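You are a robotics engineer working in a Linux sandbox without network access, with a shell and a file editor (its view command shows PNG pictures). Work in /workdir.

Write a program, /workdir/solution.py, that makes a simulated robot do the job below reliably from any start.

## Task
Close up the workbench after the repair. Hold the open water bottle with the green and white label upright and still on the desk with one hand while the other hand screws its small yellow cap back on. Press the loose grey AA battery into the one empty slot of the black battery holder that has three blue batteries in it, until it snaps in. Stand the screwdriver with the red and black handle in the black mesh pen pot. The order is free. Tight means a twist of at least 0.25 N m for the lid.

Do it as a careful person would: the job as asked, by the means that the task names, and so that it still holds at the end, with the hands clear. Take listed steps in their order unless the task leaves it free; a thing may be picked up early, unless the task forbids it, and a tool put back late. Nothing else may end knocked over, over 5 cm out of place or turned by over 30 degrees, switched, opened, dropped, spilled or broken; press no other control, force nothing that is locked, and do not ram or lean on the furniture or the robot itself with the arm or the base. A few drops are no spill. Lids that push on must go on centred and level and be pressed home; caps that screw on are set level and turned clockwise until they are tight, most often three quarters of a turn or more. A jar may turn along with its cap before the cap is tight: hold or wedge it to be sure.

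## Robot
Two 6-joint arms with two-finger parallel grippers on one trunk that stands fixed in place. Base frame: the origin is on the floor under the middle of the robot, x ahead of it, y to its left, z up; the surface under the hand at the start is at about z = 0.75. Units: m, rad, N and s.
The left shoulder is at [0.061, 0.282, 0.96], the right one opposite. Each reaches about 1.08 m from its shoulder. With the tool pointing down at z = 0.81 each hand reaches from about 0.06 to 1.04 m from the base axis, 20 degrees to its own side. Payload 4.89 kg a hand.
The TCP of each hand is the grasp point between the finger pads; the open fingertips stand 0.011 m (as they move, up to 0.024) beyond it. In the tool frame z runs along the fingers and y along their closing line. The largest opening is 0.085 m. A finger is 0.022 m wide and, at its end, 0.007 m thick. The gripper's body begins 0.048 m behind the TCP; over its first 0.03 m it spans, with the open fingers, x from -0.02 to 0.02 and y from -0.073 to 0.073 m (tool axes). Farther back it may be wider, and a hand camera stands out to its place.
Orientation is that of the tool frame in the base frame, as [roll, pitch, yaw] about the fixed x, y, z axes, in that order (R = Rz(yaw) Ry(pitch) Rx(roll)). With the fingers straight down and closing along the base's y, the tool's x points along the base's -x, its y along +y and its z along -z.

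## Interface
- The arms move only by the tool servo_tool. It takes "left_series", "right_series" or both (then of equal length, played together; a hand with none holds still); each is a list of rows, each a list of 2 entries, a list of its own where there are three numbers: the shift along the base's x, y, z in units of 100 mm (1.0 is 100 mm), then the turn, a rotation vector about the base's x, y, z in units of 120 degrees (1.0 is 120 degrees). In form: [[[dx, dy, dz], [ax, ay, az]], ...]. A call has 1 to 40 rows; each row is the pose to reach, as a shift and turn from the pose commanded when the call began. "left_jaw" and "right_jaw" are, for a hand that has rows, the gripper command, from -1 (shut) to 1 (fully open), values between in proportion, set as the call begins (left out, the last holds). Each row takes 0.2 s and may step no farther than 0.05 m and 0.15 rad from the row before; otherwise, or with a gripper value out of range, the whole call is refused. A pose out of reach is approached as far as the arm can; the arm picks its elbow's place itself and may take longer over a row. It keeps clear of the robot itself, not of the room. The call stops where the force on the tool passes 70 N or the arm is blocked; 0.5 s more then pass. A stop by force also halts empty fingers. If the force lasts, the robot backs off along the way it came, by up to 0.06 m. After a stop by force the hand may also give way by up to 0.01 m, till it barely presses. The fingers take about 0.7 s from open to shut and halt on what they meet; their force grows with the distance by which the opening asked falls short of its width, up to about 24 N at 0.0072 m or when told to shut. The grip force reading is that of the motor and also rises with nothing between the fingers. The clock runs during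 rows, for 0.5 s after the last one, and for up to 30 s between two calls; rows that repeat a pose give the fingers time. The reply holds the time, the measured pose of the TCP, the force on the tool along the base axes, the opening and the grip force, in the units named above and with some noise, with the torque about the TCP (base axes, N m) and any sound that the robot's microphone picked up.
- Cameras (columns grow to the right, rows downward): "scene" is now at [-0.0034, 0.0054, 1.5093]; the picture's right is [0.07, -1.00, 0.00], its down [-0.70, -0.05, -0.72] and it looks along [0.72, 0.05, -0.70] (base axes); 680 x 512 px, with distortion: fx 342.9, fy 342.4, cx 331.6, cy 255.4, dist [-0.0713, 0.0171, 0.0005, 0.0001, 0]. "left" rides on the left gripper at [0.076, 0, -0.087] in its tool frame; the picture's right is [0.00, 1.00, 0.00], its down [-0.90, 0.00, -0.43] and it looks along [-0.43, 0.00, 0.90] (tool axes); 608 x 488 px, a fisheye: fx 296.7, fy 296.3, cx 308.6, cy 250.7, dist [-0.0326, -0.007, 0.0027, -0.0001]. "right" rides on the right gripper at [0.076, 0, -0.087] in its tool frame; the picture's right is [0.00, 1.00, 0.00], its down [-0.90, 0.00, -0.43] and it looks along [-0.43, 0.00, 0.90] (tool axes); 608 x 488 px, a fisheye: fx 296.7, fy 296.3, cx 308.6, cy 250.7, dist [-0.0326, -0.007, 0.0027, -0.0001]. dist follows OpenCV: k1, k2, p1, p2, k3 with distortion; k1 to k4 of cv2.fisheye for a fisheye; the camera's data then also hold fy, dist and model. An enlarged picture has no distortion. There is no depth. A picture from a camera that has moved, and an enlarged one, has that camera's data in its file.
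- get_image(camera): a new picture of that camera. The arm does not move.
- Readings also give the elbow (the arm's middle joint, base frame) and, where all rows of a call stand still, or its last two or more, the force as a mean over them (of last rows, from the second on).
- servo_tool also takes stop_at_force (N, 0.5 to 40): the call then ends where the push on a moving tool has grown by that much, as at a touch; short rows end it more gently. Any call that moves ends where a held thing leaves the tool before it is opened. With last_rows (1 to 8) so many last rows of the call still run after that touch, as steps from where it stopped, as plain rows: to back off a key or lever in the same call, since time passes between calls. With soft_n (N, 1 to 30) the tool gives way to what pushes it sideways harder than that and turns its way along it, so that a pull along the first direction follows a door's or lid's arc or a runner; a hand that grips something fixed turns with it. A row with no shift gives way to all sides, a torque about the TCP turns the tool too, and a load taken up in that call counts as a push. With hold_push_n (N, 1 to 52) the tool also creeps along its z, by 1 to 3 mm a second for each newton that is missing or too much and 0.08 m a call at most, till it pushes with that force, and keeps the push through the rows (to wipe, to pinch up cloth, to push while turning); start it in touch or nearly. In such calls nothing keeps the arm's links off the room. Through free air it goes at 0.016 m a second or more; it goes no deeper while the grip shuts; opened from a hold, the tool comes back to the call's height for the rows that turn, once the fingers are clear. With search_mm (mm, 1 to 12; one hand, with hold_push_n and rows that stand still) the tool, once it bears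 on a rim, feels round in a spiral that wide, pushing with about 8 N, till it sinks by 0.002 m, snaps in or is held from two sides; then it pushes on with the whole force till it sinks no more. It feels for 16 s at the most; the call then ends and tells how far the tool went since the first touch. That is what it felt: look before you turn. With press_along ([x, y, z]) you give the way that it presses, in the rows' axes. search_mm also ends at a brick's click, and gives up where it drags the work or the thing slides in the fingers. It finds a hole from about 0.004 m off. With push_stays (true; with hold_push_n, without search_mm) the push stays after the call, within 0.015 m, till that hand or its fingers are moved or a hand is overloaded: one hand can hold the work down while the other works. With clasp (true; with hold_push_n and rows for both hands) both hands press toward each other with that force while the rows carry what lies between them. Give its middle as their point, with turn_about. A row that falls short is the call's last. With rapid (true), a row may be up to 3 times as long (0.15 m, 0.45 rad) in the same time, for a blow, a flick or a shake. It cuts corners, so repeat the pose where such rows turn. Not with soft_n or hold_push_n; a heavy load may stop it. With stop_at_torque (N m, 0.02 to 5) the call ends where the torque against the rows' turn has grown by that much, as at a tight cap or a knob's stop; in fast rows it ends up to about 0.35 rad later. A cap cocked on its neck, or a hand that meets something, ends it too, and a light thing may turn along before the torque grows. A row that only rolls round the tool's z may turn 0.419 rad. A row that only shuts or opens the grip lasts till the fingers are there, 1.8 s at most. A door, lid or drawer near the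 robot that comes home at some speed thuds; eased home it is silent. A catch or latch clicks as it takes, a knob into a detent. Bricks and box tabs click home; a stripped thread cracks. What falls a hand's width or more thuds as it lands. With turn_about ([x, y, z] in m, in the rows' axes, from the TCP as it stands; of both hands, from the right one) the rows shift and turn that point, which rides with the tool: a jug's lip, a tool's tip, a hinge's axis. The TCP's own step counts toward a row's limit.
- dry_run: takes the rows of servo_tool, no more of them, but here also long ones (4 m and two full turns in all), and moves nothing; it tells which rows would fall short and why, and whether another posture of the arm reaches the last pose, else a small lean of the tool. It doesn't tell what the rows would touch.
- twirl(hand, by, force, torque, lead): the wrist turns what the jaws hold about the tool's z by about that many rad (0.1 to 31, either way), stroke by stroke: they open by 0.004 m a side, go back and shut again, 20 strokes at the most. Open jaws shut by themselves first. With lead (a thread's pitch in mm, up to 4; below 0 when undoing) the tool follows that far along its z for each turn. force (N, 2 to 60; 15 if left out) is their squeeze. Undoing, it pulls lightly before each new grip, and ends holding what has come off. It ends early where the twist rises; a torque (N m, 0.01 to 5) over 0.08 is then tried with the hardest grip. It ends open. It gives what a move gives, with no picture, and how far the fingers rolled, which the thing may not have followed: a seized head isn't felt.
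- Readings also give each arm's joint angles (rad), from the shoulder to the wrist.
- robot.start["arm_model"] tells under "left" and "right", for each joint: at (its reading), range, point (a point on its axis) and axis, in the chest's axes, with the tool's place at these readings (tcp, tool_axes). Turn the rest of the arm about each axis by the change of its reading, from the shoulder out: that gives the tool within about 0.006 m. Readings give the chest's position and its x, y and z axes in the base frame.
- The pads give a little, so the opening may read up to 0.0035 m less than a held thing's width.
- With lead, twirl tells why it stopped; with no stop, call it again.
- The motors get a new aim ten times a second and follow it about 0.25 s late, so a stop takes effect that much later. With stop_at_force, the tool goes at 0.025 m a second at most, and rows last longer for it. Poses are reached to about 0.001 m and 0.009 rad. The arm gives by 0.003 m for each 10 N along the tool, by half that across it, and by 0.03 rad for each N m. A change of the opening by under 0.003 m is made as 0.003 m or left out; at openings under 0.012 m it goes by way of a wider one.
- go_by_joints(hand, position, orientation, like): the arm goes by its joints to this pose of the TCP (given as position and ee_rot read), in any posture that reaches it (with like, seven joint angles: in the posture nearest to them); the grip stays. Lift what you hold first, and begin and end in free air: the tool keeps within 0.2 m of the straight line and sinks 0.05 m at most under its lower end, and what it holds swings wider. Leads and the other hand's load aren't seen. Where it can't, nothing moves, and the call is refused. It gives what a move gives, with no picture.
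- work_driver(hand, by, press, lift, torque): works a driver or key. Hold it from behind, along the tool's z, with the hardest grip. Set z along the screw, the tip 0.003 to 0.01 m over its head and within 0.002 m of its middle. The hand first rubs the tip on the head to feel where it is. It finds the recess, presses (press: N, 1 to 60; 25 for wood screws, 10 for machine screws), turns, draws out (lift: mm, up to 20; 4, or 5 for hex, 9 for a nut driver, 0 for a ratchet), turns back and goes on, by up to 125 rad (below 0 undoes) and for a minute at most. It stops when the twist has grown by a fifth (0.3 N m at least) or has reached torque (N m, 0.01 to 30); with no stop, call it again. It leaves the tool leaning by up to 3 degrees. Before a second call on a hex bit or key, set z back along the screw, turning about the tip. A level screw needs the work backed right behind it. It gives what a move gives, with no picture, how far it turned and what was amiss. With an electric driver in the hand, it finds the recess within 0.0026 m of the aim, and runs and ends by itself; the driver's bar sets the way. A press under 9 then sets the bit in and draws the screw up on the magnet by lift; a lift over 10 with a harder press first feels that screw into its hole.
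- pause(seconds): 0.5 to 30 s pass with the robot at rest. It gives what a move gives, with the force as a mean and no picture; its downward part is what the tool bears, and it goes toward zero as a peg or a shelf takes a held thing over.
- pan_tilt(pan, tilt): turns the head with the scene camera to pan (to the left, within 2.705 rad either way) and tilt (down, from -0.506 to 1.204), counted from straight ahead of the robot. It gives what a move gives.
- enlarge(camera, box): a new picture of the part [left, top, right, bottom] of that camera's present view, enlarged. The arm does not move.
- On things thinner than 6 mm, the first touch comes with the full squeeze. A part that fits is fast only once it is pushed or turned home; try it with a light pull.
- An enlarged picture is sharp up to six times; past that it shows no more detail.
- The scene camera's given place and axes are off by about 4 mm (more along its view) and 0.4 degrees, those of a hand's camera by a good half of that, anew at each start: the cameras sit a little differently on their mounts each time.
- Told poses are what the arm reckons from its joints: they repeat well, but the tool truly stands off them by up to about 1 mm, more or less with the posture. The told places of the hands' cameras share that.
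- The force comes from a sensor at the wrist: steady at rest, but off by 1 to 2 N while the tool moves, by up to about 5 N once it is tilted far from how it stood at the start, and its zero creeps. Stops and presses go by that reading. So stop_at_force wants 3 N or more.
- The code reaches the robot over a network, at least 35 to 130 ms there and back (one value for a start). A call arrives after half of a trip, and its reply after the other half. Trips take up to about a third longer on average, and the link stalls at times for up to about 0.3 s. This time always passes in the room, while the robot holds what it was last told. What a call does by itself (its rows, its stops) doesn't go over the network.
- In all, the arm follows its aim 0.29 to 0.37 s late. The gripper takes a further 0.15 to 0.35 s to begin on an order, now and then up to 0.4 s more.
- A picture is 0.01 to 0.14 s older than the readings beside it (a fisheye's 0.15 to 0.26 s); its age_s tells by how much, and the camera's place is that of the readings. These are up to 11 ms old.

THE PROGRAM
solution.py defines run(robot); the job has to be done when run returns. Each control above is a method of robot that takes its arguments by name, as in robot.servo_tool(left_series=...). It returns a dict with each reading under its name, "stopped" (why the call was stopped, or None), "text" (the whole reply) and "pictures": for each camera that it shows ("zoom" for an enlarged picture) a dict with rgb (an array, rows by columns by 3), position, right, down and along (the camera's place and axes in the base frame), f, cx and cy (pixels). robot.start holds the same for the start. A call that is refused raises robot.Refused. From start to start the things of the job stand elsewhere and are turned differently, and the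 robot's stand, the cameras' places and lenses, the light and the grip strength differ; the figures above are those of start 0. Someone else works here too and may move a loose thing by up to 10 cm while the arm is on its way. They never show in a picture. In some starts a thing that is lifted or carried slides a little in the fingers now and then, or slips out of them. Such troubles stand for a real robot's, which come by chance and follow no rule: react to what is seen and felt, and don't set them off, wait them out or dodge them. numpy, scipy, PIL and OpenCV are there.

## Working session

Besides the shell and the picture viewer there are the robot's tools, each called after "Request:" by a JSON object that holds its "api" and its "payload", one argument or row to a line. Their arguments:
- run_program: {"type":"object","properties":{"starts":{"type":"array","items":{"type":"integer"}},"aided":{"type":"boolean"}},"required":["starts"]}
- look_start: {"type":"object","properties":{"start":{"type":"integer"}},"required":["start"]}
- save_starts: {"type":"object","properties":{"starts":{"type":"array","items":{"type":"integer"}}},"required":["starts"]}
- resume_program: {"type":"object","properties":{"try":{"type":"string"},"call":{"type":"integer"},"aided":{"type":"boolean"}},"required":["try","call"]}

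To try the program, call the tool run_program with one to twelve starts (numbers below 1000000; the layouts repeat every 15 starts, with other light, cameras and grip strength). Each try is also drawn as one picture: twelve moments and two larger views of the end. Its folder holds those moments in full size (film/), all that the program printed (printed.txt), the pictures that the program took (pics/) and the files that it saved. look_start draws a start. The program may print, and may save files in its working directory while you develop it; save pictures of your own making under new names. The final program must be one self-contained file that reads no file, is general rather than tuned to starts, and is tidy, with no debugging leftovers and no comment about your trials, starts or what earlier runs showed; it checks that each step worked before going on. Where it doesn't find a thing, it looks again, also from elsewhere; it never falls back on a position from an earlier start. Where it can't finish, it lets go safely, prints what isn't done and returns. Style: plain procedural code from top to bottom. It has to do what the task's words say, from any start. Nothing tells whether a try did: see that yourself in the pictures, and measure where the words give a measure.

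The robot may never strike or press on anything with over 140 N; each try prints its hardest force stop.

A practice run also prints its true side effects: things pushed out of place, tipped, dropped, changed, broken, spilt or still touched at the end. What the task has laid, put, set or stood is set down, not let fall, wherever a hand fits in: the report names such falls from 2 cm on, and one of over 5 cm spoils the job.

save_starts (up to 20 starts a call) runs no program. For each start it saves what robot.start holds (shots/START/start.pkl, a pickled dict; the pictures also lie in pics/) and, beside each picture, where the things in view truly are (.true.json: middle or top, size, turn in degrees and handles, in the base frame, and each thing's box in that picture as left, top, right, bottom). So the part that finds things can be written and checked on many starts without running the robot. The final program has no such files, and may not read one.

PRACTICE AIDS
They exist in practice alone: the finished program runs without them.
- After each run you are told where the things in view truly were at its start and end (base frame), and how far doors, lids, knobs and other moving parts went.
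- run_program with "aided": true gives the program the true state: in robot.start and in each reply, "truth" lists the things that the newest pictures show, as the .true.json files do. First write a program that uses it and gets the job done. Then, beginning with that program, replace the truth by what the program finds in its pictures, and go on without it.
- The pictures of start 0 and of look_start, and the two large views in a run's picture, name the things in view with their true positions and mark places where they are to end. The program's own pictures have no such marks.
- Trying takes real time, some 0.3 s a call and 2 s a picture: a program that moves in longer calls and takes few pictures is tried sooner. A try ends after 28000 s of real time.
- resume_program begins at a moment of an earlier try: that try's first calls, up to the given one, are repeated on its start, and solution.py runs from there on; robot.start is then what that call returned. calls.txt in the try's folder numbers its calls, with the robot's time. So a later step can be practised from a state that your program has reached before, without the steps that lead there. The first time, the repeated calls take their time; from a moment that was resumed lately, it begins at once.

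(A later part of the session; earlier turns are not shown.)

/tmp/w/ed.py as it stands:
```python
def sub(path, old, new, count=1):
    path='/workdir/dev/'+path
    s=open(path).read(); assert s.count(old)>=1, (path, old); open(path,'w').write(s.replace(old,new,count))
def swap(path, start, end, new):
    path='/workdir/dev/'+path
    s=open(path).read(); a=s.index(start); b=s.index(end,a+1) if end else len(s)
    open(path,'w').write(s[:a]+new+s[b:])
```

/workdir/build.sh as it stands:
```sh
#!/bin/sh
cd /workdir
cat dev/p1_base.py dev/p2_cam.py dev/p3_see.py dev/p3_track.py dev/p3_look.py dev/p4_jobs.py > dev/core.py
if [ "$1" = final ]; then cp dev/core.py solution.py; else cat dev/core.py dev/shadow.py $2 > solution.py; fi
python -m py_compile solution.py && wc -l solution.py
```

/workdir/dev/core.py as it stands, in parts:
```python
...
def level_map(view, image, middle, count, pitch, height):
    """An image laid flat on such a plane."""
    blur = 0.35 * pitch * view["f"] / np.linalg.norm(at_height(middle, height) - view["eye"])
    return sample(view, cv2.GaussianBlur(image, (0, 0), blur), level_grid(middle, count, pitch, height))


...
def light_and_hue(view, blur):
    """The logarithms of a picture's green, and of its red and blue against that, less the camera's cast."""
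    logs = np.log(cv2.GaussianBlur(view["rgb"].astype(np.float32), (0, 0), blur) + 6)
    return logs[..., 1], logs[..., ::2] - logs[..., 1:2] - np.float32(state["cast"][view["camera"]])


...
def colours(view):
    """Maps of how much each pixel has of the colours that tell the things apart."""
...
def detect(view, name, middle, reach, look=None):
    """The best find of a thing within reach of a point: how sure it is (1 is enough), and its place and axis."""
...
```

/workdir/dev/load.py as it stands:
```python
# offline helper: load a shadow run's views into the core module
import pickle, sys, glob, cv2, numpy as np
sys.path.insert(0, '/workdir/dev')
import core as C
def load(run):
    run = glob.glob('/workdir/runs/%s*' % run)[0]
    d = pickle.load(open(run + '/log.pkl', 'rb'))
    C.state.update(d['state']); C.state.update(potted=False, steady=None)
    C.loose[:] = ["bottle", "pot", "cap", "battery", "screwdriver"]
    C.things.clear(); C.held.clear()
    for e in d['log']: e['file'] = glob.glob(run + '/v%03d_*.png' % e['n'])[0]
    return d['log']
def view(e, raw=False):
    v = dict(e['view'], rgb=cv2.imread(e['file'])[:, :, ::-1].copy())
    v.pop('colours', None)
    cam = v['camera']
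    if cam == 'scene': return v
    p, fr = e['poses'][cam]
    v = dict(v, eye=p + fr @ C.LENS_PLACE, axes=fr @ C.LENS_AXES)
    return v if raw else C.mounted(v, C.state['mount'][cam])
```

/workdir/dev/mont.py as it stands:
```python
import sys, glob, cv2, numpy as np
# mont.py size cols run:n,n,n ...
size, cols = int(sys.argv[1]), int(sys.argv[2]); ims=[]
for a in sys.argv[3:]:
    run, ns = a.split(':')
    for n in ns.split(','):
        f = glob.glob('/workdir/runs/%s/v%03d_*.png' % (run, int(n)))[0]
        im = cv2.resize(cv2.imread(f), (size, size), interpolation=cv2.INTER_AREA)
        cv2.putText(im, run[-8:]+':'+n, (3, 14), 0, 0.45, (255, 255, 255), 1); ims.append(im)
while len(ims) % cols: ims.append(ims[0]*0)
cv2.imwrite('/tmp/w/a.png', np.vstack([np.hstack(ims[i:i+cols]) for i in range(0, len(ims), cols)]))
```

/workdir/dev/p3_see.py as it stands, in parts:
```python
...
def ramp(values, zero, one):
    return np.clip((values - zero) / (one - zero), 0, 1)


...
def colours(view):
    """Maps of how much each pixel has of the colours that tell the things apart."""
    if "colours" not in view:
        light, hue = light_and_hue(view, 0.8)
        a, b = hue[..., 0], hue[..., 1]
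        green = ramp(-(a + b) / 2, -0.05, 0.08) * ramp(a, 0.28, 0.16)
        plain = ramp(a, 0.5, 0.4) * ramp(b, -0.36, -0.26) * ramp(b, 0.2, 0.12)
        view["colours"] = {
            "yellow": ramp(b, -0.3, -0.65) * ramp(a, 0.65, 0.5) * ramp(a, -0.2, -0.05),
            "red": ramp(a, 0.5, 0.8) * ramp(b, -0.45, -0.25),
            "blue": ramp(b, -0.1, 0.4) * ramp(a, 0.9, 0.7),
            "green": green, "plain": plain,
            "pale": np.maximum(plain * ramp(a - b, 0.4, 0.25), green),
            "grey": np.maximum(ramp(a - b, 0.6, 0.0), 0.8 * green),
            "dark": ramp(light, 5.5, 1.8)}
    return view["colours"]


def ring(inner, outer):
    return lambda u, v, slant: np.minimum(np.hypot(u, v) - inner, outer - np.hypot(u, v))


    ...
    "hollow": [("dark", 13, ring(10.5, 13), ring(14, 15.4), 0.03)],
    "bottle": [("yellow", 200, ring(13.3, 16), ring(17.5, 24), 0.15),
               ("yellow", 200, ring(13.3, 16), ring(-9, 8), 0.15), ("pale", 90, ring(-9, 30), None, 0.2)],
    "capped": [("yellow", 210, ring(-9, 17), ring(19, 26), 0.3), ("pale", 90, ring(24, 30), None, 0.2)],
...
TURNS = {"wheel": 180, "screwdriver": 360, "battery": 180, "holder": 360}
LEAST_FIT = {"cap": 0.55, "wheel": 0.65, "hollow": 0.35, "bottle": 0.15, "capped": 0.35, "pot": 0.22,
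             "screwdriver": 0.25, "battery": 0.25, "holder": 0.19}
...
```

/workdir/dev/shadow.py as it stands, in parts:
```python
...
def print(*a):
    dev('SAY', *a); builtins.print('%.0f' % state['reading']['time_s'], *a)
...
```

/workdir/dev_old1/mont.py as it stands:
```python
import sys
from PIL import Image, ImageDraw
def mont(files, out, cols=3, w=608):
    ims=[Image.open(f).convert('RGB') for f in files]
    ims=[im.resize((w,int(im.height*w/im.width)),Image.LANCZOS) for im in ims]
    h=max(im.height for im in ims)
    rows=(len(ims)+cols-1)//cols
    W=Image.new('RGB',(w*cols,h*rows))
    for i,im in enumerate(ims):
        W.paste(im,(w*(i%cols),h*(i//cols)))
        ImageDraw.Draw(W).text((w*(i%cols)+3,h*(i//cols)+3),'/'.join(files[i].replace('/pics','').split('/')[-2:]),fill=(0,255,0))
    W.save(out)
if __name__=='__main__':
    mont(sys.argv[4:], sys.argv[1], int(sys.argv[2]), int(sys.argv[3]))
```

```bash
cd /workdir && python dev/mont.py 340 4 020_start31:14,15,21 020_start38:39,40,43,42 020_start41:40,41,42,35 020_start33:35
```

```text
(no output)
```

View /tmp/w/a.png

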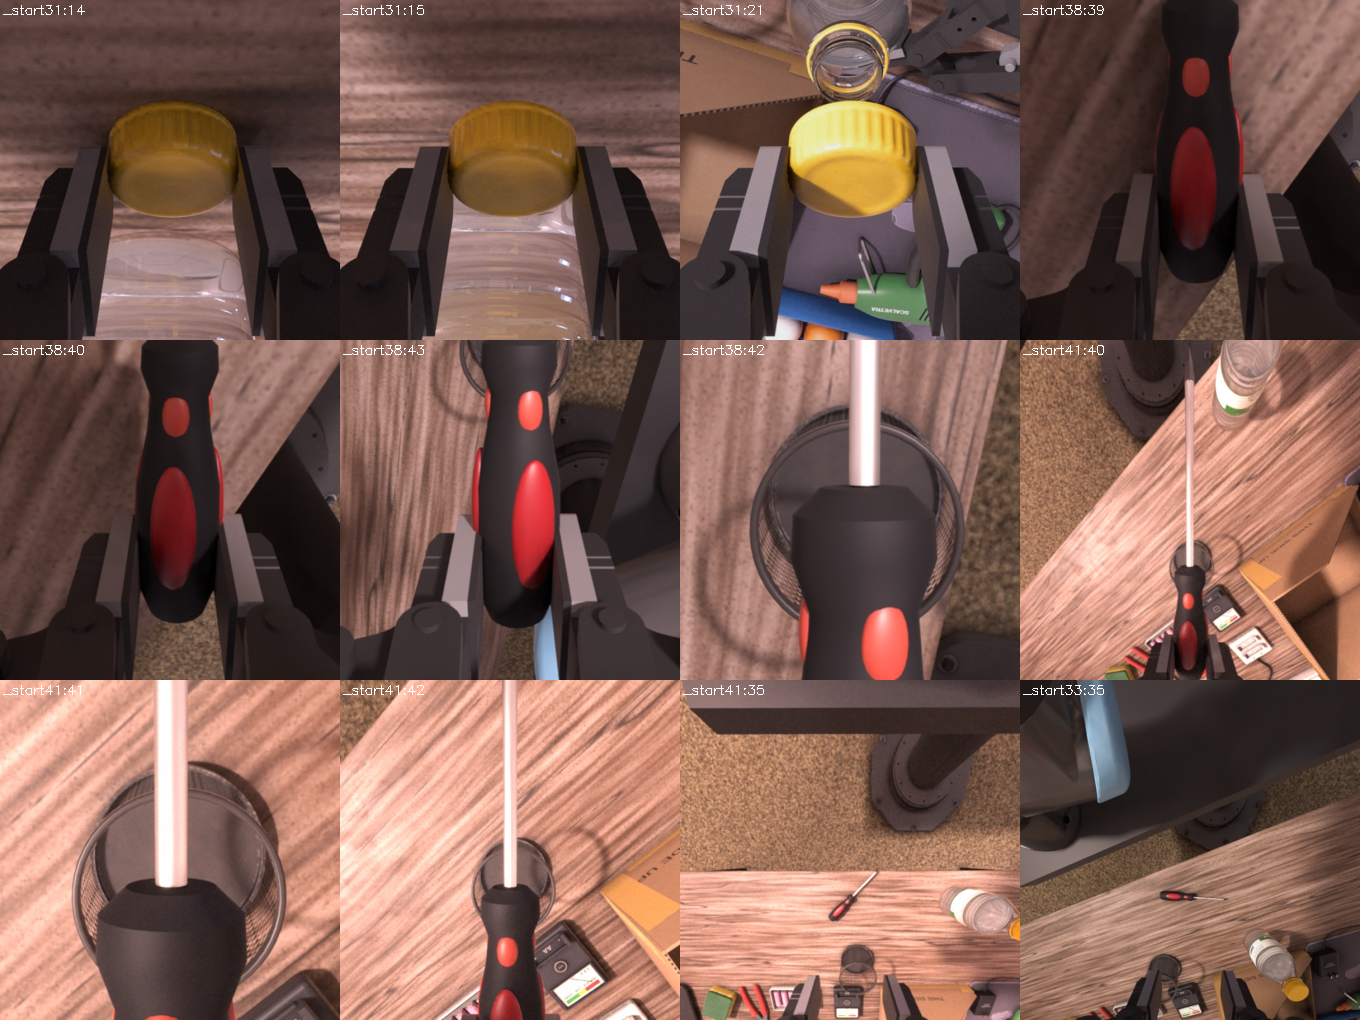

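```bash
cd /workdir && cat dev/t_track.py; grep -h "follow v" runs/020_*/dev.txt runs/018_*/dev.txt | awk '{for(i=1;i<=NF;i++) if($i=="q") print $4, $(i+1)}' | sort -k1,1 -k2,2n | awk '{a[$1]=a[$1]" "$2} END{for(k in a) print k, substr(a[k],1,200)}'
```

```text
import sys; sys.path.insert(0,'/workdir/dev')
from load import *
for run in sys.argv[1:]:
    L=load(run); first=None
    for e in L:
        if e['tag']!='close_view': continue
        cam=e['view']['camera']; v=C.in_tool(view(e),*e['poses'][cam])
        if 'grip' in e['callers']: first=v; continue
        h=e['held'][cam]; s,q=C.slide_between(first,v,h['name'],h['first'])
        p,fr=e['poses'][cam]; at=p+fr@C.slid(h['first']['at'],s)
        ts=[t for t in e['truth'] if np.linalg.norm(np.array(t['centre'])-at)<0.012]
        ax=fr@C.turn(C.vec(0,1,0),s[2])@h['first']['axis']
        print(run,e['n'],h['name'],np.round(s[:2]*1000,1),np.round(np.degrees(s[2:]),1),'q %.2f'%q,'err',[(np.round(fr.T@(at-t['centre'])*1000,1),t['tilt']) for t in ts][:1],'elev %.0f'%np.degrees(np.arcsin(ax[2])))
battery  0.76 0.78 0.78 0.79 0.80 0.81 0.81 0.81 0.81 0.82 0.82 0.83 0.83 0.83 0.83 0.85 0.85 0.85 0.85 0.85 0.85 0.86 0.86 0.87 0.87 0.88 0.88 0.88 0.89 0.89 0.89 0.89 0.89 0.90 0.90 0.90 0.90 0.91 0.91 0.92
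cap  0.61 0.61 0.62 0.63 0.64 0.65 0.65 0.71 0.72 0.73 0.74 0.74 0.75 0.76 0.76 0.76 0.76 0.76 0.77 0.77 0.77 0.78 0.78 0.78 0.79 0.79 0.80 0.80 0.80 0.80 0.80 0.80 0.81 0.81 0.81 0.81 0.81 0.81 0.81 0.81
screwdriver  0.56 0.64 0.64 0.68 0.72 0.84 0.86 0.86 0.86 0.87 0.88 0.91 0.92 0.92 0.92 0.92 0.93 0.93 0.93 0.93 0.93 0.93 0.94 0.94 0.94 0.95 0.95 0.95 0.95 0.96 0.96 0.96 0.98 0.98 0.99 0.99 0.99 0.99 0.99 0.99
```

```bash
cd /workdir && python dev/t_track.py 020_start31 020_start38 020_start33 020_start41 | grep -v battery; grep -h "follow v" runs/020_*/dev.txt | awk '{for(i=1;i<=NF;i++) if($i=="q" && $(i+1)<0.72) print}' | sed 's/  */ /g'
```

```text
020_start31 15 cap [-0.1  0.3] [-0.2 -0.1] q 0.93 err [(array([-2.1, -0.4,  1.4]), 0)] elev 90
020_start31 21 cap [ 0.5 -0.4] [-0.5  3.5] q 0.37 err [(array([-1.8,  0.3,  0.8]), 20)] elev 71
020_start31 44 screwdriver [ 0. -0.] [0.1 0. ] q 1.00 err [(array([-2.3,  0.5, -0.9]), 0)] elev -0
020_start31 46 screwdriver [ 0.  -0.1] [-0.1  0.3] q 0.98 err [(array([-2.2,  0.2, -1.1]), 15)] elev -15
020_start31 47 screwdriver [ 0.4 -0.1] [ 2.2 -0.6] q 0.87 err [(array([-0.9,  0.3, -3.1]), 78)] elev -75
020_start31 57 cap [0. 0.] [-0.1  0.1] q 0.99 err [(array([0.2, 0.4, 0.6]), 0)] elev 90
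020_start31 63 cap [0.2 0.2] [-1.7 -0.9] q 0.85 err [(array([ 0.7, -0. ,  0.6]), 0)] elev 88
020_start31 64 cap [0.1 0.3] [-1.7 -0.6] q 0.81 err [(array([ 0.2, -0.1,  1.1]), 2)] elev 90
020_start38 15 cap [ 0.1 -0. ] [-0.3  0. ] q 0.99 err [(array([-0.8,  0.1, -0.2]), 0)] elev 90
020_start38 21 cap [ 0.  -1.9] [-1.8 -0.1] q 0.89 err [(array([-0.6, -0. ,  0.1]), 0)] elev 88
020_start38 22 cap [-0.1 -1.7] [-1.6 -0.7] q 0.86 err [(array([-0.7,  0.2,  1.1]), 2)] elev 90
020_start38 40 screwdriver [ 0.1 -0. ] [ 0.3 -0.1] q 0.98 err [(array([-4.5,  0.3,  0. ]), 0)] elev 0
020_start38 43 screwdriver [-1.8  1.8] [-6.7 32.6] q 0.22 err [(array([-7.2, -0.3,  4.4]), 31)] elev -7
020_start38 66 screwdriver [-0.  0.] [-0.  0.] q 0.99 err [(array([-2.3,  0.2, -2.4]), 0)] elev -0
020_start38 68 screwdriver [-0.4  1.2] [-3.8 -6.4] q 0.93 err [(array([-2.1,  0.4, -2. ]), 45)] elev -44
020_start38 69 screwdriver [-0.4  1.4] [-4.3 -6.8] q 0.93 err [(array([-3.2, -0.6, -1.2]), 80)] elev -78
020_start33 15 cap [0.1 0. ] [-0.6  0.1] q 0.98 err [(array([-0.3, -0.2,  0.4]), 0)] elev 89
020_start33 21 cap [0.1 0.2] [-1.7 -0.6] q 0.90 err [(array([-0.4, -0.1,  0.3]), 0)] elev 89
020_start33 22 cap [-0.1  0.5] [-2.  -0.8] q 0.84 err [(array([-0.5, -0.4,  0.4]), 2)] elev 90
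020_start33 39 screwdriver [ 0.1 -0. ] [ 0.2 -0.1] q 0.99 err [(array([-0.8, -0.7, -0.3]), 0)] elev 0
020_start33 50 screwdriver [ 0.  -0.1] [-0.   0.1] q 1.00 err [(array([-2.8,  0.7, -2.9]), 0)] elev -0
020_start33 53 screwdriver [ 0.2 -0.6] [-0.1 -0.3] q 0.92 err [(array([-3.2,  0.4, -2.9]), 40)] elev -40
020_start33 54 screwdriver [ 0.1 -0.2] [-0.5 -0.3] q 0.92 err [(array([-2.9,  0.9, -2.6]), 80)] elev -78
020_start41 15 cap [-0.1  0.1] [0.3 0.1] q 0.96 err [(array([ 0.9, -0.3,  0.2]), 0)] elev 90
020_start41 21 cap [0.  0.1] [-0.4  0.3] q 0.91 err [(array([ 1. , -0.5,  1. ]), 20)] elev 69
020_start41 22 cap [0.3 0. ] [-1.5  0.3] q 0.71 err [(array([1.2, 0.2, 0.5]), 1)] elev 89
020_start41 39 screwdriver [ 0.3 -0.2] [ 0.4 -0. ] q 0.99 err [(array([-0.6,  0.1, -0.7]), 0)] elev 0
020_start41 53 screwdriver [-0.  0.] [-0.  0.] q 0.99 err [(array([-0.4,  0.5,  0.3]), 0)] elev -0
020_start41 56 screwdriver [ 0.2 -0.2] [-0.5  0.3] q 0.96 err [(array([-0.6,  0.3, -0.2]), 40)] elev -41
020_start41 57 screwdriver [-0.1  0. ] [-0.1  0.2] q 0.94 err [(array([-0.2,  0.3, -0.2]), 77)] elev -77
 415.1 follow v41 screwdriver slid [ 0.2 0. -0.8] 0.4 deg roll 23 q 0.68 elev -39.7 err [ 0.4 -1.2 -1.6] tilt 49 at [0.405, -0.248, 1.049]
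 432.8 follow v42 screwdriver slid [-0.3 0. -0.2] -0.5 deg roll 20 q 0.64 elev -78.3 err [-1.3 -0.4 -1.5] tilt 82 at [0.392, -0.272, 0.947]
 144.7 follow v22 cap slid [ 0.2 0. -0. ] -1.5 deg roll 0 q 0.71 elev 89.1 err [1.2 0.2 0.5] tilt 1 at [0.439, -0.096, 0.988]
```

```bash
cd /workdir && cat > dev/t_stats.py <<'E'
# sureness of true and false finds, from the shadow logs
import sys,glob,pickle,numpy as np,collections
T=collections.defaultdict(list); F=collections.defaultdict(list)
NAMES = {'bottle': 'water bottle', 'cap': 'lid', 'pot': 'pen pot', 'screwdriver': 'cross-head screwdriver', 'battery': 'AA battery', 'holder': "spare holder's second slot"}
for run in sys.argv[1:]:
    try: L=pickle.load(open(run+'/log.pkl','rb'))['log']
    except Exception as e: continue
    for e in L:
        for f in e['finds']:
            ts=[np.array(t['centre']) for t in (e['truth'] or []) if t['name']==NAMES[f['name']]]
            if f['name'] in e['true']: ts.append(np.array(e['true'][f['name']]['centre']))
            if not ts: continue
            d=min(np.linalg.norm((t-f['at'])[:2]) for t in ts)
            key=(f['look'],'near' if f['reach']<0.009 else 'glance' if f['reach']<0.2 else 'wide')
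            (T if d<0.012 else F)[key].append((round(float(f['sure']),2),run[-7:].lstrip('_start'),e['n'],round(d*1000,1)))
for k in sorted(set(T)|set(F)):
    t=sorted(T[k]); f=sorted(F[k],reverse=True)
    print(k,len(t),'p10 %.2f'%np.percentile([x[0] for x in t] or [0],10),'maxerr',max([x[3] for x in t if x[0]>0.7] or [0]),'\n    low',[x[:3] for x in t[:4]],'\n    false',[x[:3] for x in f[:4]])
E
python dev/t_stats.py runs/020_* runs/018_*
```

```text
Traceback (most recent call last):
  File "/workdir/dev/t_stats.py", line 14, in <module>
    key=(f['look'],'near' if f['reach']<0.009 else 'glance' if f['reach']<0.2 else 'wide')
         ~^^^^^^^^
KeyError: 'look'
```

```bash
cd /workdir && sed -i "s/key=(f\['look'\]/key=(f.get('look',f['name'])/" dev/t_stats.py && python dev/t_stats.py runs/020_*
```

```text
('battery', 'glance') 38 p10 1.83 maxerr 2.4 
    low [(1.53, '34', 16), (1.66, '44', 25), (1.81, '33', 10), (1.82, '38', 80)] 
    false [(1.95, '37', 36), (0.73, '36', 10), (0.15, '36', 10)]
('battery', 'near') 26 p10 1.35 maxerr 2.8 
    low [(1.18, '31', 31), (1.3, '43', 26), (1.34, '38', 52), (1.35, '44', 27)] 
    false []
('battery', 'wide') 29 p10 1.46 maxerr 3.0 
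    low [(0.31, '37', 62), (0.35, '37', 56), (1.44, '37', 4), (1.47, '38', 46)] 
    false [(2.25, '37', 57), (2.25, '37', 51), (2.22, '37', 33), (2.2, '37', 63)]
('bottle', 'glance') 29 p10 0.15 maxerr 2.1 
    low [(0.0, '31', 45), (0.04, '37', 16), (0.04, '37', 16), (0.18, '44', 16)] 
    false [(0.41, '31', 52), (0.37, '37', 10), (0.24, '44', 16), (0.1, '31', 45)]
('bottle', 'near') 54 p10 1.03 maxerr 3.0 
    low [(0.9, '41', 19), (0.92, '44', 17), (0.92, '44', 18), (0.95, '44', 20)] 
    false []
('bottle', 'wide') 14 p10 1.89 maxerr 3.5 
    low [(1.35, '41', 6), (1.83, '37', 4), (2.02, '34', 4), (2.19, '33', 6)] 
    false [(0.56, '38', 4), (0.55, '42', 4), (0.54, '41', 7), (0.51, '41', 4)]
('cap', 'glance') 15 p10 1.56 maxerr 1.6 
    low [(1.23, '44', 10), (1.56, '31', 52), (1.56, '40', 10), (1.57, '33', 10)] 
    false []
('cap', 'near') 26 p10 1.40 maxerr 2.4 
    low [(1.23, '44', 12), (1.34, '41', 12), (1.37, '31', 13), (1.43, '41', 13)] 
    false []
('cap', 'wide') 50 p10 0.85 maxerr 8.4 
    low [(0.56, '43', 4), (0.6, '40', 4), (0.61, '35', 4), (0.75, '42', 4)] 
    false [(0.76, '31', 8), (0.68, '34', 8), (0.67, '35', 8), (0.66, '43', 8)]
('capped', 'glance') 14 p10 2.06 maxerr 5.9 
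    low [(2.02, '33', 46), (2.05, '37', 25), (2.08, '38', 73), (2.08, '38', 80)] 
    false [(0.87, '38', 24), (0.78, '38', 50), (0.53, '41', 35), (0.13, '42', 24)]
('capped', 'wide') 12 p10 2.00 maxerr 6.5 
    low [(1.65, '41', 45), (2.0, '33', 41), (2.05, '38', 45), (2.06, '38', 31)] 
    false [(0.92, '41', 47), (0.92, '41', 46), (0.89, '41', 43), (0.69, '33', 40)]
('holder', 'glance') 10 p10 1.85 maxerr 2.4 
    low [(1.69, '42', 30), (1.87, '44', 31), (1.93, '41', 30), (2.22, '33', 30)] 
    false []
('holder', 'near') 10 p10 1.70 maxerr 1.7 
    low [(1.66, '36', 32), (1.7, '34', 32), (1.73, '31', 37), (1.73, '40', 32)] 
    false []
('holder', 'wide') 12 p10 2.40 maxerr 2.1 
    low [(2.36, '37', 24), (2.39, '38', 23), (2.48, '41', 23), (2.5, '40', 23)] 
    false []
('pot', 'glance') 55 p10 0.52 maxerr 4.9 
    low [(0.38, '42', 35), (0.45, '33', 35), (0.45, '33', 35), (0.47, '42', 46)] 
    false [(0.57, '42', 35)]
('pot', 'near') 31 p10 0.72 maxerr 3.6 
    low [(0.5, '42', 45), (0.57, '31', 48), (0.64, '41', 41), (0.72, '31', 50)] 
    false []
('pot', 'wide') 44 p10 0.85 maxerr 4.6 
    low [(0.72, '33', 43), (0.76, '41', 6), (0.8, '44', 6), (0.83, '38', 85)] 
    false [(0.72, '34', 4), (0.7, '35', 5), (0.63, '35', 6), (0.62, '34', 6)]
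('screwdriver', 'glance') 27 p10 1.47 maxerr 4.6 
    low [(1.17, '41', 16), (1.29, '37', 10), (1.4, '36', 16), (1.51, '38', 16)] 
    false []
('screwdriver', 'near') 30 p10 1.44 maxerr 4.8 
    low [(1.24, '41', 36), (1.41, '44', 37), (1.43, '37', 37), (1.44, '44', 38)] 
    false []
('screwdriver', 'wide') 30 p10 1.00 maxerr 8.4 
    low [(0.5, '44', 6), (0.78, '42', 6), (0.86, '41', 6), (1.01, '37', 31)] 
    false [(0.95, '35', 5), (0.69, '31', 24), (0.42, '31', 6), (0.34, '38', 5)]
('wheel', 'glance') 15 p10 0.95 maxerr 7.5 
    low [(0.76, '44', 10), (0.94, '38', 10), (0.96, '36', 10), (0.96, '37', 10)] 
    false []
('wheel', 'wide') 23 p10 0.86 maxerr 10.9 
    low [(0.81, '42', 6), (0.85, '38', 6), (0.86, '38', 5), (0.87, '31', 9)] 
    false [(1.06, '31', 23), (0.96, '42', 5), (0.95, '33', 5), (0.93, '40', 4)]
```

```bash
cd /workdir && python dev/mont.py 340 4 020_start42:35,45,46 020_start31:48,50,23 020_start33:43 020_start41:6,46 020_start44:6,16 020_start35:5
```

```text
(no output)
```

View /tmp/w/a.png

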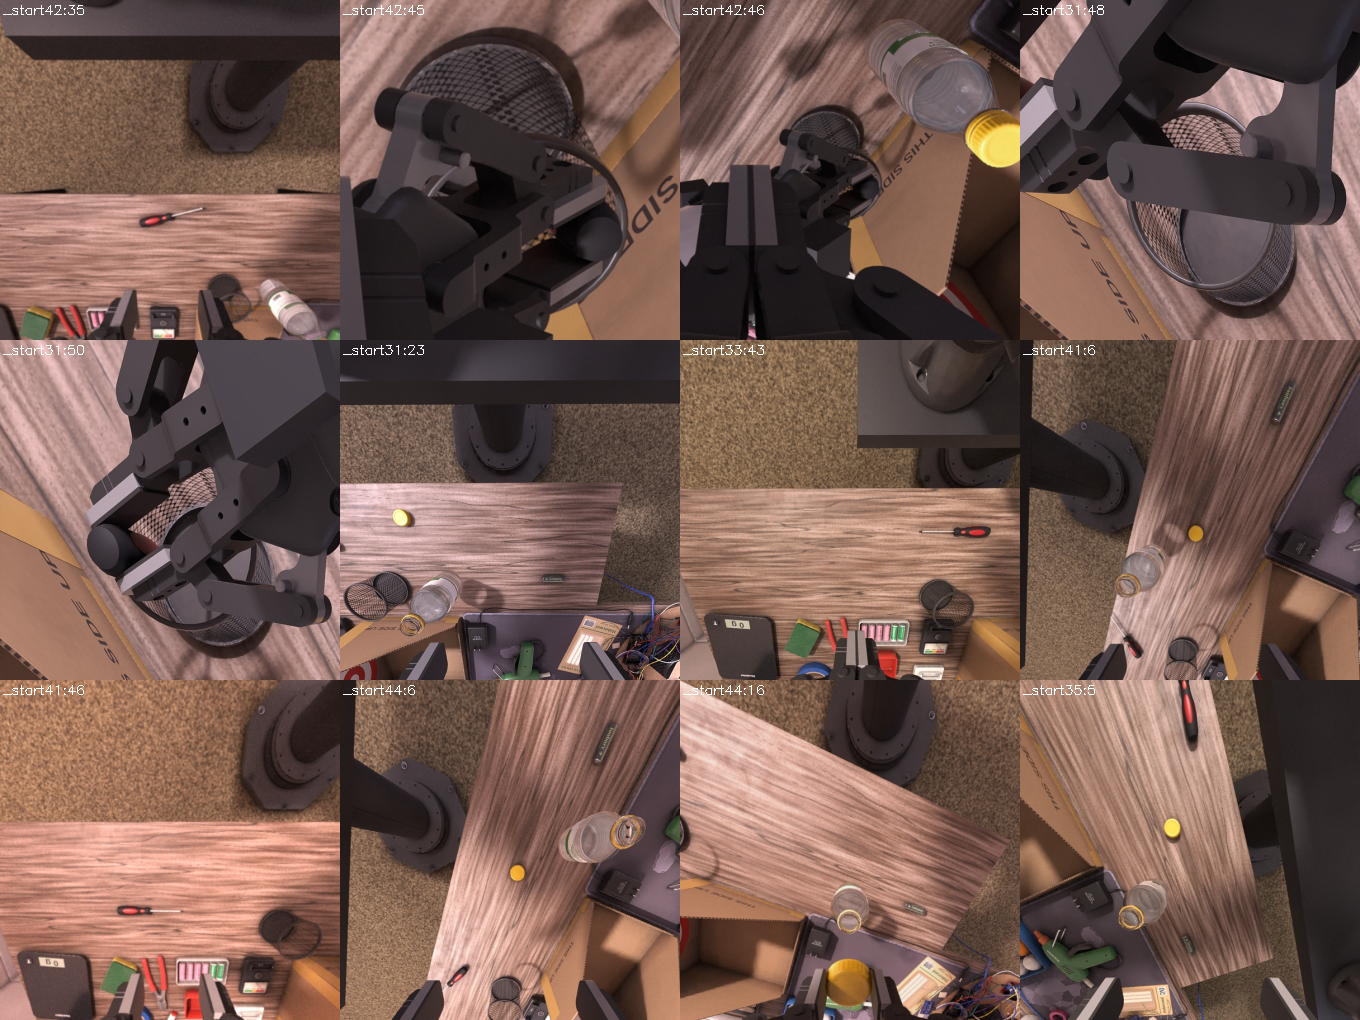

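```bash
cd /workdir && cat > /tmp/w/b1.py <<'E'
import sys; sys.path.insert(0,'/workdir/dev')
from load import *
rows=[]
for a in sys.argv[1:]:
    run,ns=a.split(':'); L=load(run)
    for n in map(int,ns.split(',')):
        e=L[n]; v=view(e); t=np.array(e['true']['bottle']['centre'])
        rgb=np.dstack([C.level_map(v,np.float32(v['rgb'][...,k]),t,70,0.0005,0.2) for k in (2,1,0)])
        col=C.colours(v)
        y=C.level_map(v,col['yellow'],t,70,0.0005,0.2); p=C.level_map(v,col['pale'],t,70,0.0005,0.09)
        b=C.level_map(v,C.light_and_hue(v,0.8)[1][...,1].copy(),t,70,0.0005,0.2)
        im=np.hstack([np.nan_to_num(rgb)]+[np.dstack([np.nan_to_num(m)*255]*3) for m in (y,np.clip(-b,0,1),p)]).astype(np.uint8)
        s=C.detect(v,'bottle',t,0.01)[0]
        cv2.putText(im,'%s:%d %.2f'%(run[-2:],n,s),(2,12),0,0.45,(255,255,255),1); rows.append(im)
while len(rows)%2: rows.append(rows[0]*0)
cv2.imwrite('/tmp/w/a.png',np.vstack([np.hstack(rows[i:i+2]) for i in range(0,len(rows),2)]))
E
python /tmp/w/b1.py 020_start44:16,17,18,20 020_start37:16,17,20 020_start41:16,19,20 020_start31:20 020_start34:16
```

```text
(no output)
```

View /tmp/w/a.png

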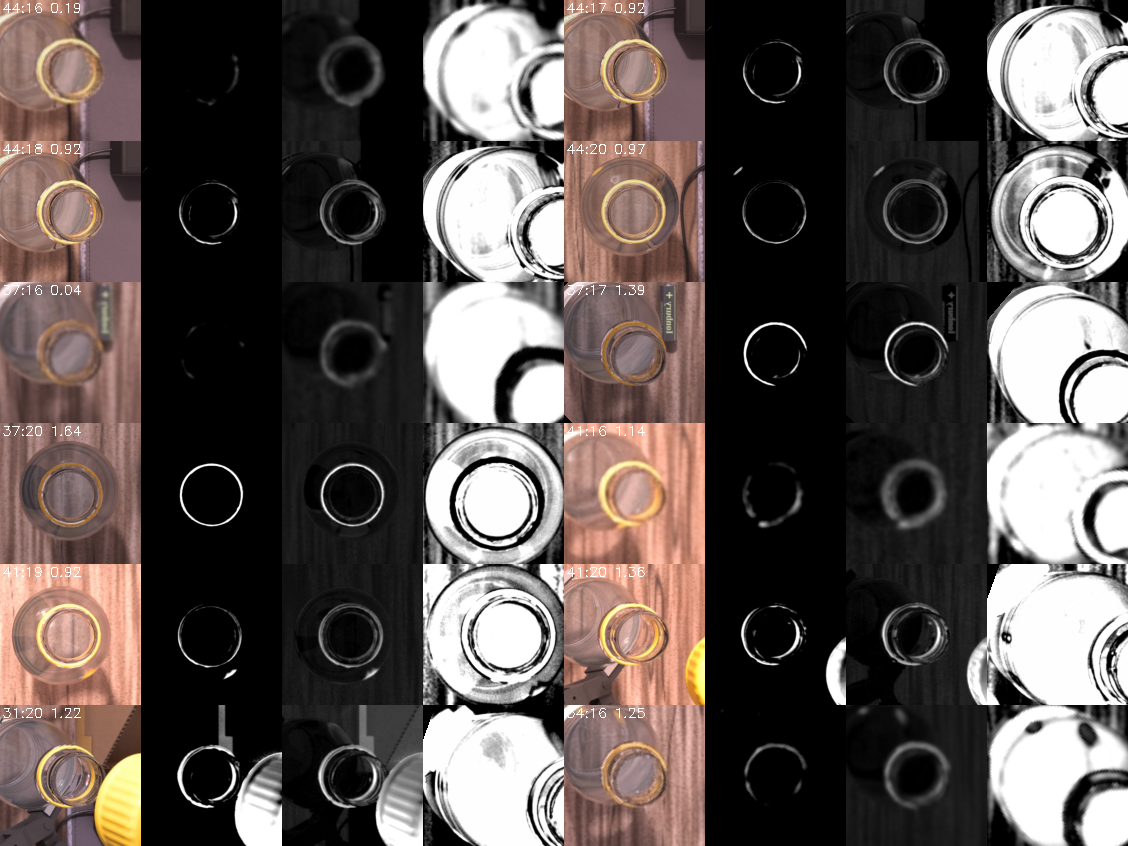

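```bash
cd /workdir && cat > dev/t_redetect.py <<'E'
# t_redetect.py look runs... : score the logged views again with the present code
import sys,glob,collections,os; sys.path.insert(0,'/workdir/dev')
from load import *
look=sys.argv[1]; name={'capped':'bottle','wheel':'cap'}.get(look,look)
if os.environ.get('X'): exec(os.environ['X'])
T=collections.defaultdict(list); F=collections.defaultdict(list)
NAMES = {'bottle': 'water bottle', 'cap': 'lid', 'pot': 'pen pot', 'screwdriver': 'cross-head screwdriver', 'battery': 'AA battery', 'holder': "spare holder's second slot"}
for run in sys.argv[2:]:
    run=os.path.basename(run)
    try: L=load(run)
    except Exception as e: continue
    for e in L:
        fs=[f for f in e['finds'] if f.get('look',f['name'])==look]
        if not fs: continue
        f=fs[-1]; reach=0.14 if 0.009<f['reach']<0.2 else f['reach']
        ts=[np.array(t['centre']) for t in (e['truth'] or []) if t['name']==NAMES[name]]
        if name in e['true']: ts.append(np.array(e['true'][name]['centre']))
        sure,th=C.detect(view(e),name,f['middle'],reach,look)
        d=min([np.linalg.norm((t-th['at'])[:2]) for t in ts] or [1])
        key='near' if reach<0.009 else 'glance' if reach<0.2 else 'wide'
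        (T if d<0.012 else F)[key].append((round(float(sure),2),run[1:3]+'_'+run.split('start')[1],e['n'],round(d*1000,1),'neck' if 'over_neck' in e['callers'] else ''))
for k in sorted(set(T)|set(F)):
    t=sorted(T[k]); f=sorted(F[k],reverse=True); er=[x[3] for x in t if x[0]>0.7] or [0]
    print(k,len(t),'p10 %.2f p50 %.2f'%tuple(np.percentile([x[0] for x in t] or [0],[10,50])),'err mean %.2f max %.1f'%(np.mean(er),max(er)),'neck',np.round(np.percentile([x[3] for x in t if x[4]] or [0],[50,90,100]),1),'\n    low',[x[:3] for x in t[:5]],'\n    false',len(f),[x[:3] for x in f[:5]])
E
python - <<'E'
import sys; sys.path.insert(0,'/tmp/w')
from ed import *
sub('p3_see.py','''            "red": ramp''','''            "tinged": ramp(b, -0.12, -0.5) * ramp(a, 0.65, 0.5) * ramp(a, -0.2, -0.05),
            "red": ramp''')
E
./build.sh; (time python dev/t_redetect.py bottle runs/020_* runs/018_* runs/015_*) 2>&1 & X='C.MARKS["bottle"]=[("tinged",200,C.ring(13.3,16),C.ring(17.5,24),0.15),("tinged",200,C.ring(13.3,16),C.ring(-9,8),0.15),C.MARKS["bottle"][2]]' python dev/t_redetect.py bottle runs/020_* runs/018_* runs/015_* > /tmp/w/o2; wait; echo; cat /tmp/w/o2
```

```text
1542 solution.py
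glance 36 p10 0.65 p50 2.03 err mean 1.10 max 2.1 neck [0. 0. 0.] 
    low [(0.04, '20_37', 16), (0.14, '18_7', 15), (0.24, '20_44', 10), (0.38, '20_41', 10), (0.91, '18_0', 45)] 
    false 15 [(0.41, '20_31', 52), (0.41, '18_7', 25), (0.37, '20_37', 10), (0.34, '18_0', 105), (0.33, '18_0', 75)]
near 91 p10 1.22 p50 1.89 err mean 0.78 max 3.0 neck [0.8 1.5 3. ] 
    low [(0.9, '20_41', 19), (0.92, '20_44', 17), (0.92, '20_44', 18), (0.95, '20_44', 20), (0.95, '20_44', 21)] 
    false 0 []
wide 23 p10 1.87 p50 2.61 err mean 1.24 max 3.5 neck [0. 0. 0.] 
    low [(1.35, '20_41', 6), (1.42, '18_7', 4), (1.83, '20_37', 4), (2.02, '20_34', 4), (2.19, '20_33', 6)] 
    false 13 [(0.56, '20_38', 4), (0.56, '18_2', 4), (0.55, '20_42', 4), (0.55, '18_9', 29), (0.54, '20_41', 7)]

real	0m18.714s
user	0m18.322s
sys	0m0.224s

glance 37 p10 2.70 p50 4.45 err mean 1.07 max 2.2 neck [0. 0. 0.] 
    low [(1.47, '18_0', 45), (1.5, '20_44', 10), (1.57, '20_35', 10), (2.26, '20_42', 10), (2.99, '18_0', 10)] 
    false 14 [(0.64, '18_9', 24), (0.6, '20_37', 10), (0.57, '18_7', 25), (0.55, '18_9', 46), (0.43, '18_7', 30)]
near 91 p10 2.17 p50 2.63 err mean 0.70 max 1.9 neck [0.8 1.2 1.8] 
    low [(1.76, '20_43', 20), (1.95, '20_43', 19), (2.07, '20_37', 19), (2.08, '18_7', 19), (2.09, '18_7', 18)] 
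    false 0 []
wide 23 p10 3.54 p50 4.28 err mean 1.23 max 4.0 neck [0. 0. 0.] 
    low [(3.24, '20_41', 9), (3.51, '20_41', 6), (3.52, '20_38', 5), (3.6, '20_31', 5), (3.62, '20_33', 6)] 
    false 13 [(0.79, '20_33', 4), (0.78, '18_2', 4), (0.75, '20_42', 4), (0.74, '20_41', 4), (0.72, '20_38', 4)]
```

```bash
cd /workdir && python - <<'E'
import sys; sys.path.insert(0,'/tmp/w')
from ed import *
sub('p3_see.py','''    "bottle": [("yellow", 200, ring(13.3, 16), ring(17.5, 24), 0.15),
               ("yellow", 200, ring(13.3, 16), ring(-9, 8), 0.15),''','''    "bottle": [("tinged", 200, ring(13.3, 16), ring(17.5, 24), 0.15),
               ("tinged", 200, ring(13.3, 16), ring(-9, 8), 0.15),''')
sub('p3_see.py','"bottle": 0.15, "capped": 0.35','"bottle": 0.18, "capped": 0.42')
E
./build.sh; python - <<'E'
import glob,pickle,collections
best=collections.defaultdict(list)
for run in sorted(glob.glob('/workdir/runs/020_*')+glob.glob('/workdir/runs/018_*')+glob.glob('/workdir/runs/015_*')):
    try: L=pickle.load(open(run+'/log.pkl','rb'))['log']
    except: continue
    b=collections.defaultdict(float)
    for e in L[:10]:
        for f in e['finds']: b[f['name']]=max(b[f['name']],f['sure'])
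    for k in b: best[k].append(round(float(b[k]),2))
for k in best: print(k,sorted(best[k]))
E
python dev/t_redetect.py pot runs/020_* runs/018_* runs/015_* > /tmp/w/o1 & X='C.MARKS["pot"]=[("grey",4,C.ring(-9,38),C.ring(42,48),0.1),("dark",96,C.ring(38.3,40.5),lambda u,v,s: np.minimum(C.ring(42,45)(u,v,s),3-(u*s[0]+v*s[1])),0.025),C.MARKS["pot"][2]]' python dev/t_redetect.py pot runs/020_* runs/018_* runs/015_* > /tmp/w/o2; wait; cat /tmp/w/o1; echo; cat /tmp/w/o2
```

```text
1542 solution.py
bottle [1.83, 2.02, 2.19, 2.22, 2.44, 2.53, 2.53, 2.54, 2.61, 2.74, 2.91, 3.16, 3.61, 3.76, 3.9, 4.91]
pot [1.3, 1.47, 1.57, 1.79, 1.8, 1.87, 1.98, 1.98, 2.02, 2.02, 2.15, 2.21, 2.23, 2.39, 2.48, 3.08]
cap [1.56, 1.59, 1.6, 1.6, 1.6, 1.61, 1.61, 1.61, 1.61, 1.61, 1.61, 1.62, 1.62, 1.62, 1.62, 1.62]
battery [1.71, 1.74, 1.77, 1.77, 1.83, 1.87, 1.88, 1.9, 1.92, 1.93, 1.95, 1.96, 1.97, 1.97, 2.02, 2.14]
screwdriver [1.76, 1.78, 1.92, 1.95, 2.02, 2.04, 2.09, 2.13, 2.21, 2.31, 2.38, 2.46, 2.51, 2.64, 2.65, 2.66]
glance 61 p10 0.74 p50 1.32 err mean 2.49 max 4.9 neck [0. 0. 0.] 
    low [(0.45, '20_33', 35), (0.47, '20_42', 46), (0.52, '20_31', 49), (0.59, '20_41', 40), (0.6, '20_41', 42)] 
    false 4 [(0.57, '20_42', 35), (0.4, '18_7', 66), (0.34, '18_2', 46), (0.3, '18_2', 44)]
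near 40 p10 0.56 p50 1.02 err mean 1.88 max 3.6 neck [0. 0. 0.] 
    low [(0.17, '18_2', 45), (0.2, '18_7', 65), (0.22, '18_2', 43), (0.5, '20_42', 45), (0.57, '20_31', 48)] 
    false 0 []
wide 55 p10 0.90 p50 1.63 err mean 2.13 max 4.6 neck [0. 0. 0.] 
    low [(0.72, '20_33', 43), (0.76, '20_41', 6), (0.8, '20_44', 6), (0.83, '20_38', 85), (0.85, '20_33', 7)] 
    false 83 [(0.72, '20_34', 4), (0.7, '20_35', 5), (0.63, '20_35', 6), (0.62, '20_34', 6), (0.6, '20_36', 5)]

glance 56 p10 0.95 p50 1.77 err mean 1.57 max 4.5 neck [0. 0. 0.] 
    low [(0.48, '20_41', 40), (0.59, '20_41', 42), (0.68, '20_38', 41), (0.91, '20_42', 40), (0.92, '20_33', 51)] 
    false 9 [(0.9, '20_33', 35), (0.75, '20_31', 49), (0.72, '18_0', 43), (0.71, '18_7', 66), (0.71, '18_2', 46)]
near 40 p10 0.47 p50 1.08 err mean 1.75 max 3.6 neck [0. 0. 0.] 
    low [(0.09, '18_2', 43), (0.22, '18_7', 65), (0.36, '18_0', 42), (0.39, '18_2', 45), (0.48, '20_42', 45)] 
    false 0 []
wide 55 p10 1.30 p50 2.14 err mean 1.63 max 4.1 neck [0. 0. 0.] 
    low [(0.85, '20_33', 43), (0.93, '20_38', 85), (0.97, '20_38', 78), (1.01, '20_33', 7), (1.23, '20_38', 77)] 
    false 83 [(1.01, '20_33', 6), (0.99, '20_35', 5), (0.99, '20_31', 5), (0.93, '20_35', 6), (0.91, '20_34', 6)]
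```

```bash
cd /workdir && X='C.MARKS["pot"]=[("grey",4,C.ring(-9,38),C.ring(42,48),0.1),("dark",96,C.ring(38.3,40.5),lambda u,v,s: np.minimum(C.ring(42,45)(u,v,s),3-(u*s[0]+v*s[1])),0.025),C.MARKS["pot"][2],("dark",4,C.ring(-9,38),C.ring(43,56),0.03)]' python dev/t_redetect.py pot runs/020_* runs/018_* runs/015_* > /tmp/w/o1 & X='C.MARKS["pot"]=[("grey",4,C.ring(-9,38),C.ring(42,48),0.1),("dark",96,C.ring(38.3,40.5),C.ring(42,45),0.025),C.MARKS["pot"][2],("dark",4,C.ring(30,39),C.ring(43,50),0.03)]' python dev/t_redetect.py pot runs/020_* runs/018_* runs/015_* > /tmp/w/o2; wait; cat /tmp/w/o1; echo; cat /tmp/w/o2
```

```text
glance 51 p10 0.30 p50 0.94 err mean 1.76 max 4.1 neck [0. 0. 0.] 
    low [(0.13, '20_40', 40), (0.21, '20_38', 41), (0.27, '18_0', 38), (0.27, '18_9', 40), (0.29, '20_42', 35)] 
    false 14 [(0.32, '20_31', 49), (0.32, '18_7', 66), (0.27, '20_33', 35), (0.21, '18_0', 43), (0.2, '18_2', 46)]
near 38 p10 0.03 p50 0.18 err mean 1.65 max 3.4 neck [0. 0. 0.] 
    low [(0.0, '20_42', 41), (0.02, '20_36', 44), (0.02, '20_38', 70), (0.03, '18_2', 43), (0.03, '20_41', 55)] 
    false 2 [(0.02, '18_7', 65), (0.01, '20_38', 71)]
wide 54 p10 0.60 p50 1.21 err mean 1.42 max 3.4 neck [0. 0. 0.] 
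    low [(0.44, '20_38', 78), (0.5, '20_38', 86), (0.51, '20_38', 79), (0.57, '20_33', 43), (0.58, '20_38', 77)] 
    false 84 [(0.44, '20_38', 85), (0.3, '20_33', 6), (0.29, '20_44', 5), (0.28, '20_42', 5), (0.28, '20_41', 5)]

glance 61 p10 0.17 p50 0.62 err mean 2.20 max 4.5 neck [0. 0. 0.] 
    low [(0.08, '20_42', 46), (0.1, '20_31', 49), (0.11, '18_2', 40), (0.13, '20_42', 40), (0.16, '20_33', 35)] 
    false 4 [(0.25, '18_0', 43), (0.11, '18_2', 44), (0.1, '18_7', 66), (0.09, '18_2', 46)]
near 39 p10 0.07 p50 0.20 err mean 1.05 max 1.1 neck [0. 0. 0.] 
    low [(0.02, '18_2', 45), (0.02, '20_38', 71), (0.07, '18_2', 43), (0.07, '20_36', 44), (0.07, '20_42', 45)] 
    false 1 [(0.04, '18_7', 65)]
wide 55 p10 0.41 p50 0.86 err mean 1.69 max 4.6 neck [0. 0. 0.] 
    low [(0.3, '20_38', 85), (0.31, '20_38', 78), (0.34, '20_38', 79), (0.34, '20_38', 86), (0.35, '20_41', 6)] 
    false 83 [(0.18, '20_33', 4), (0.17, '20_33', 40), (0.12, '20_38', 74), (0.12, '20_33', 42), (0.11, '20_41', 44)]
```

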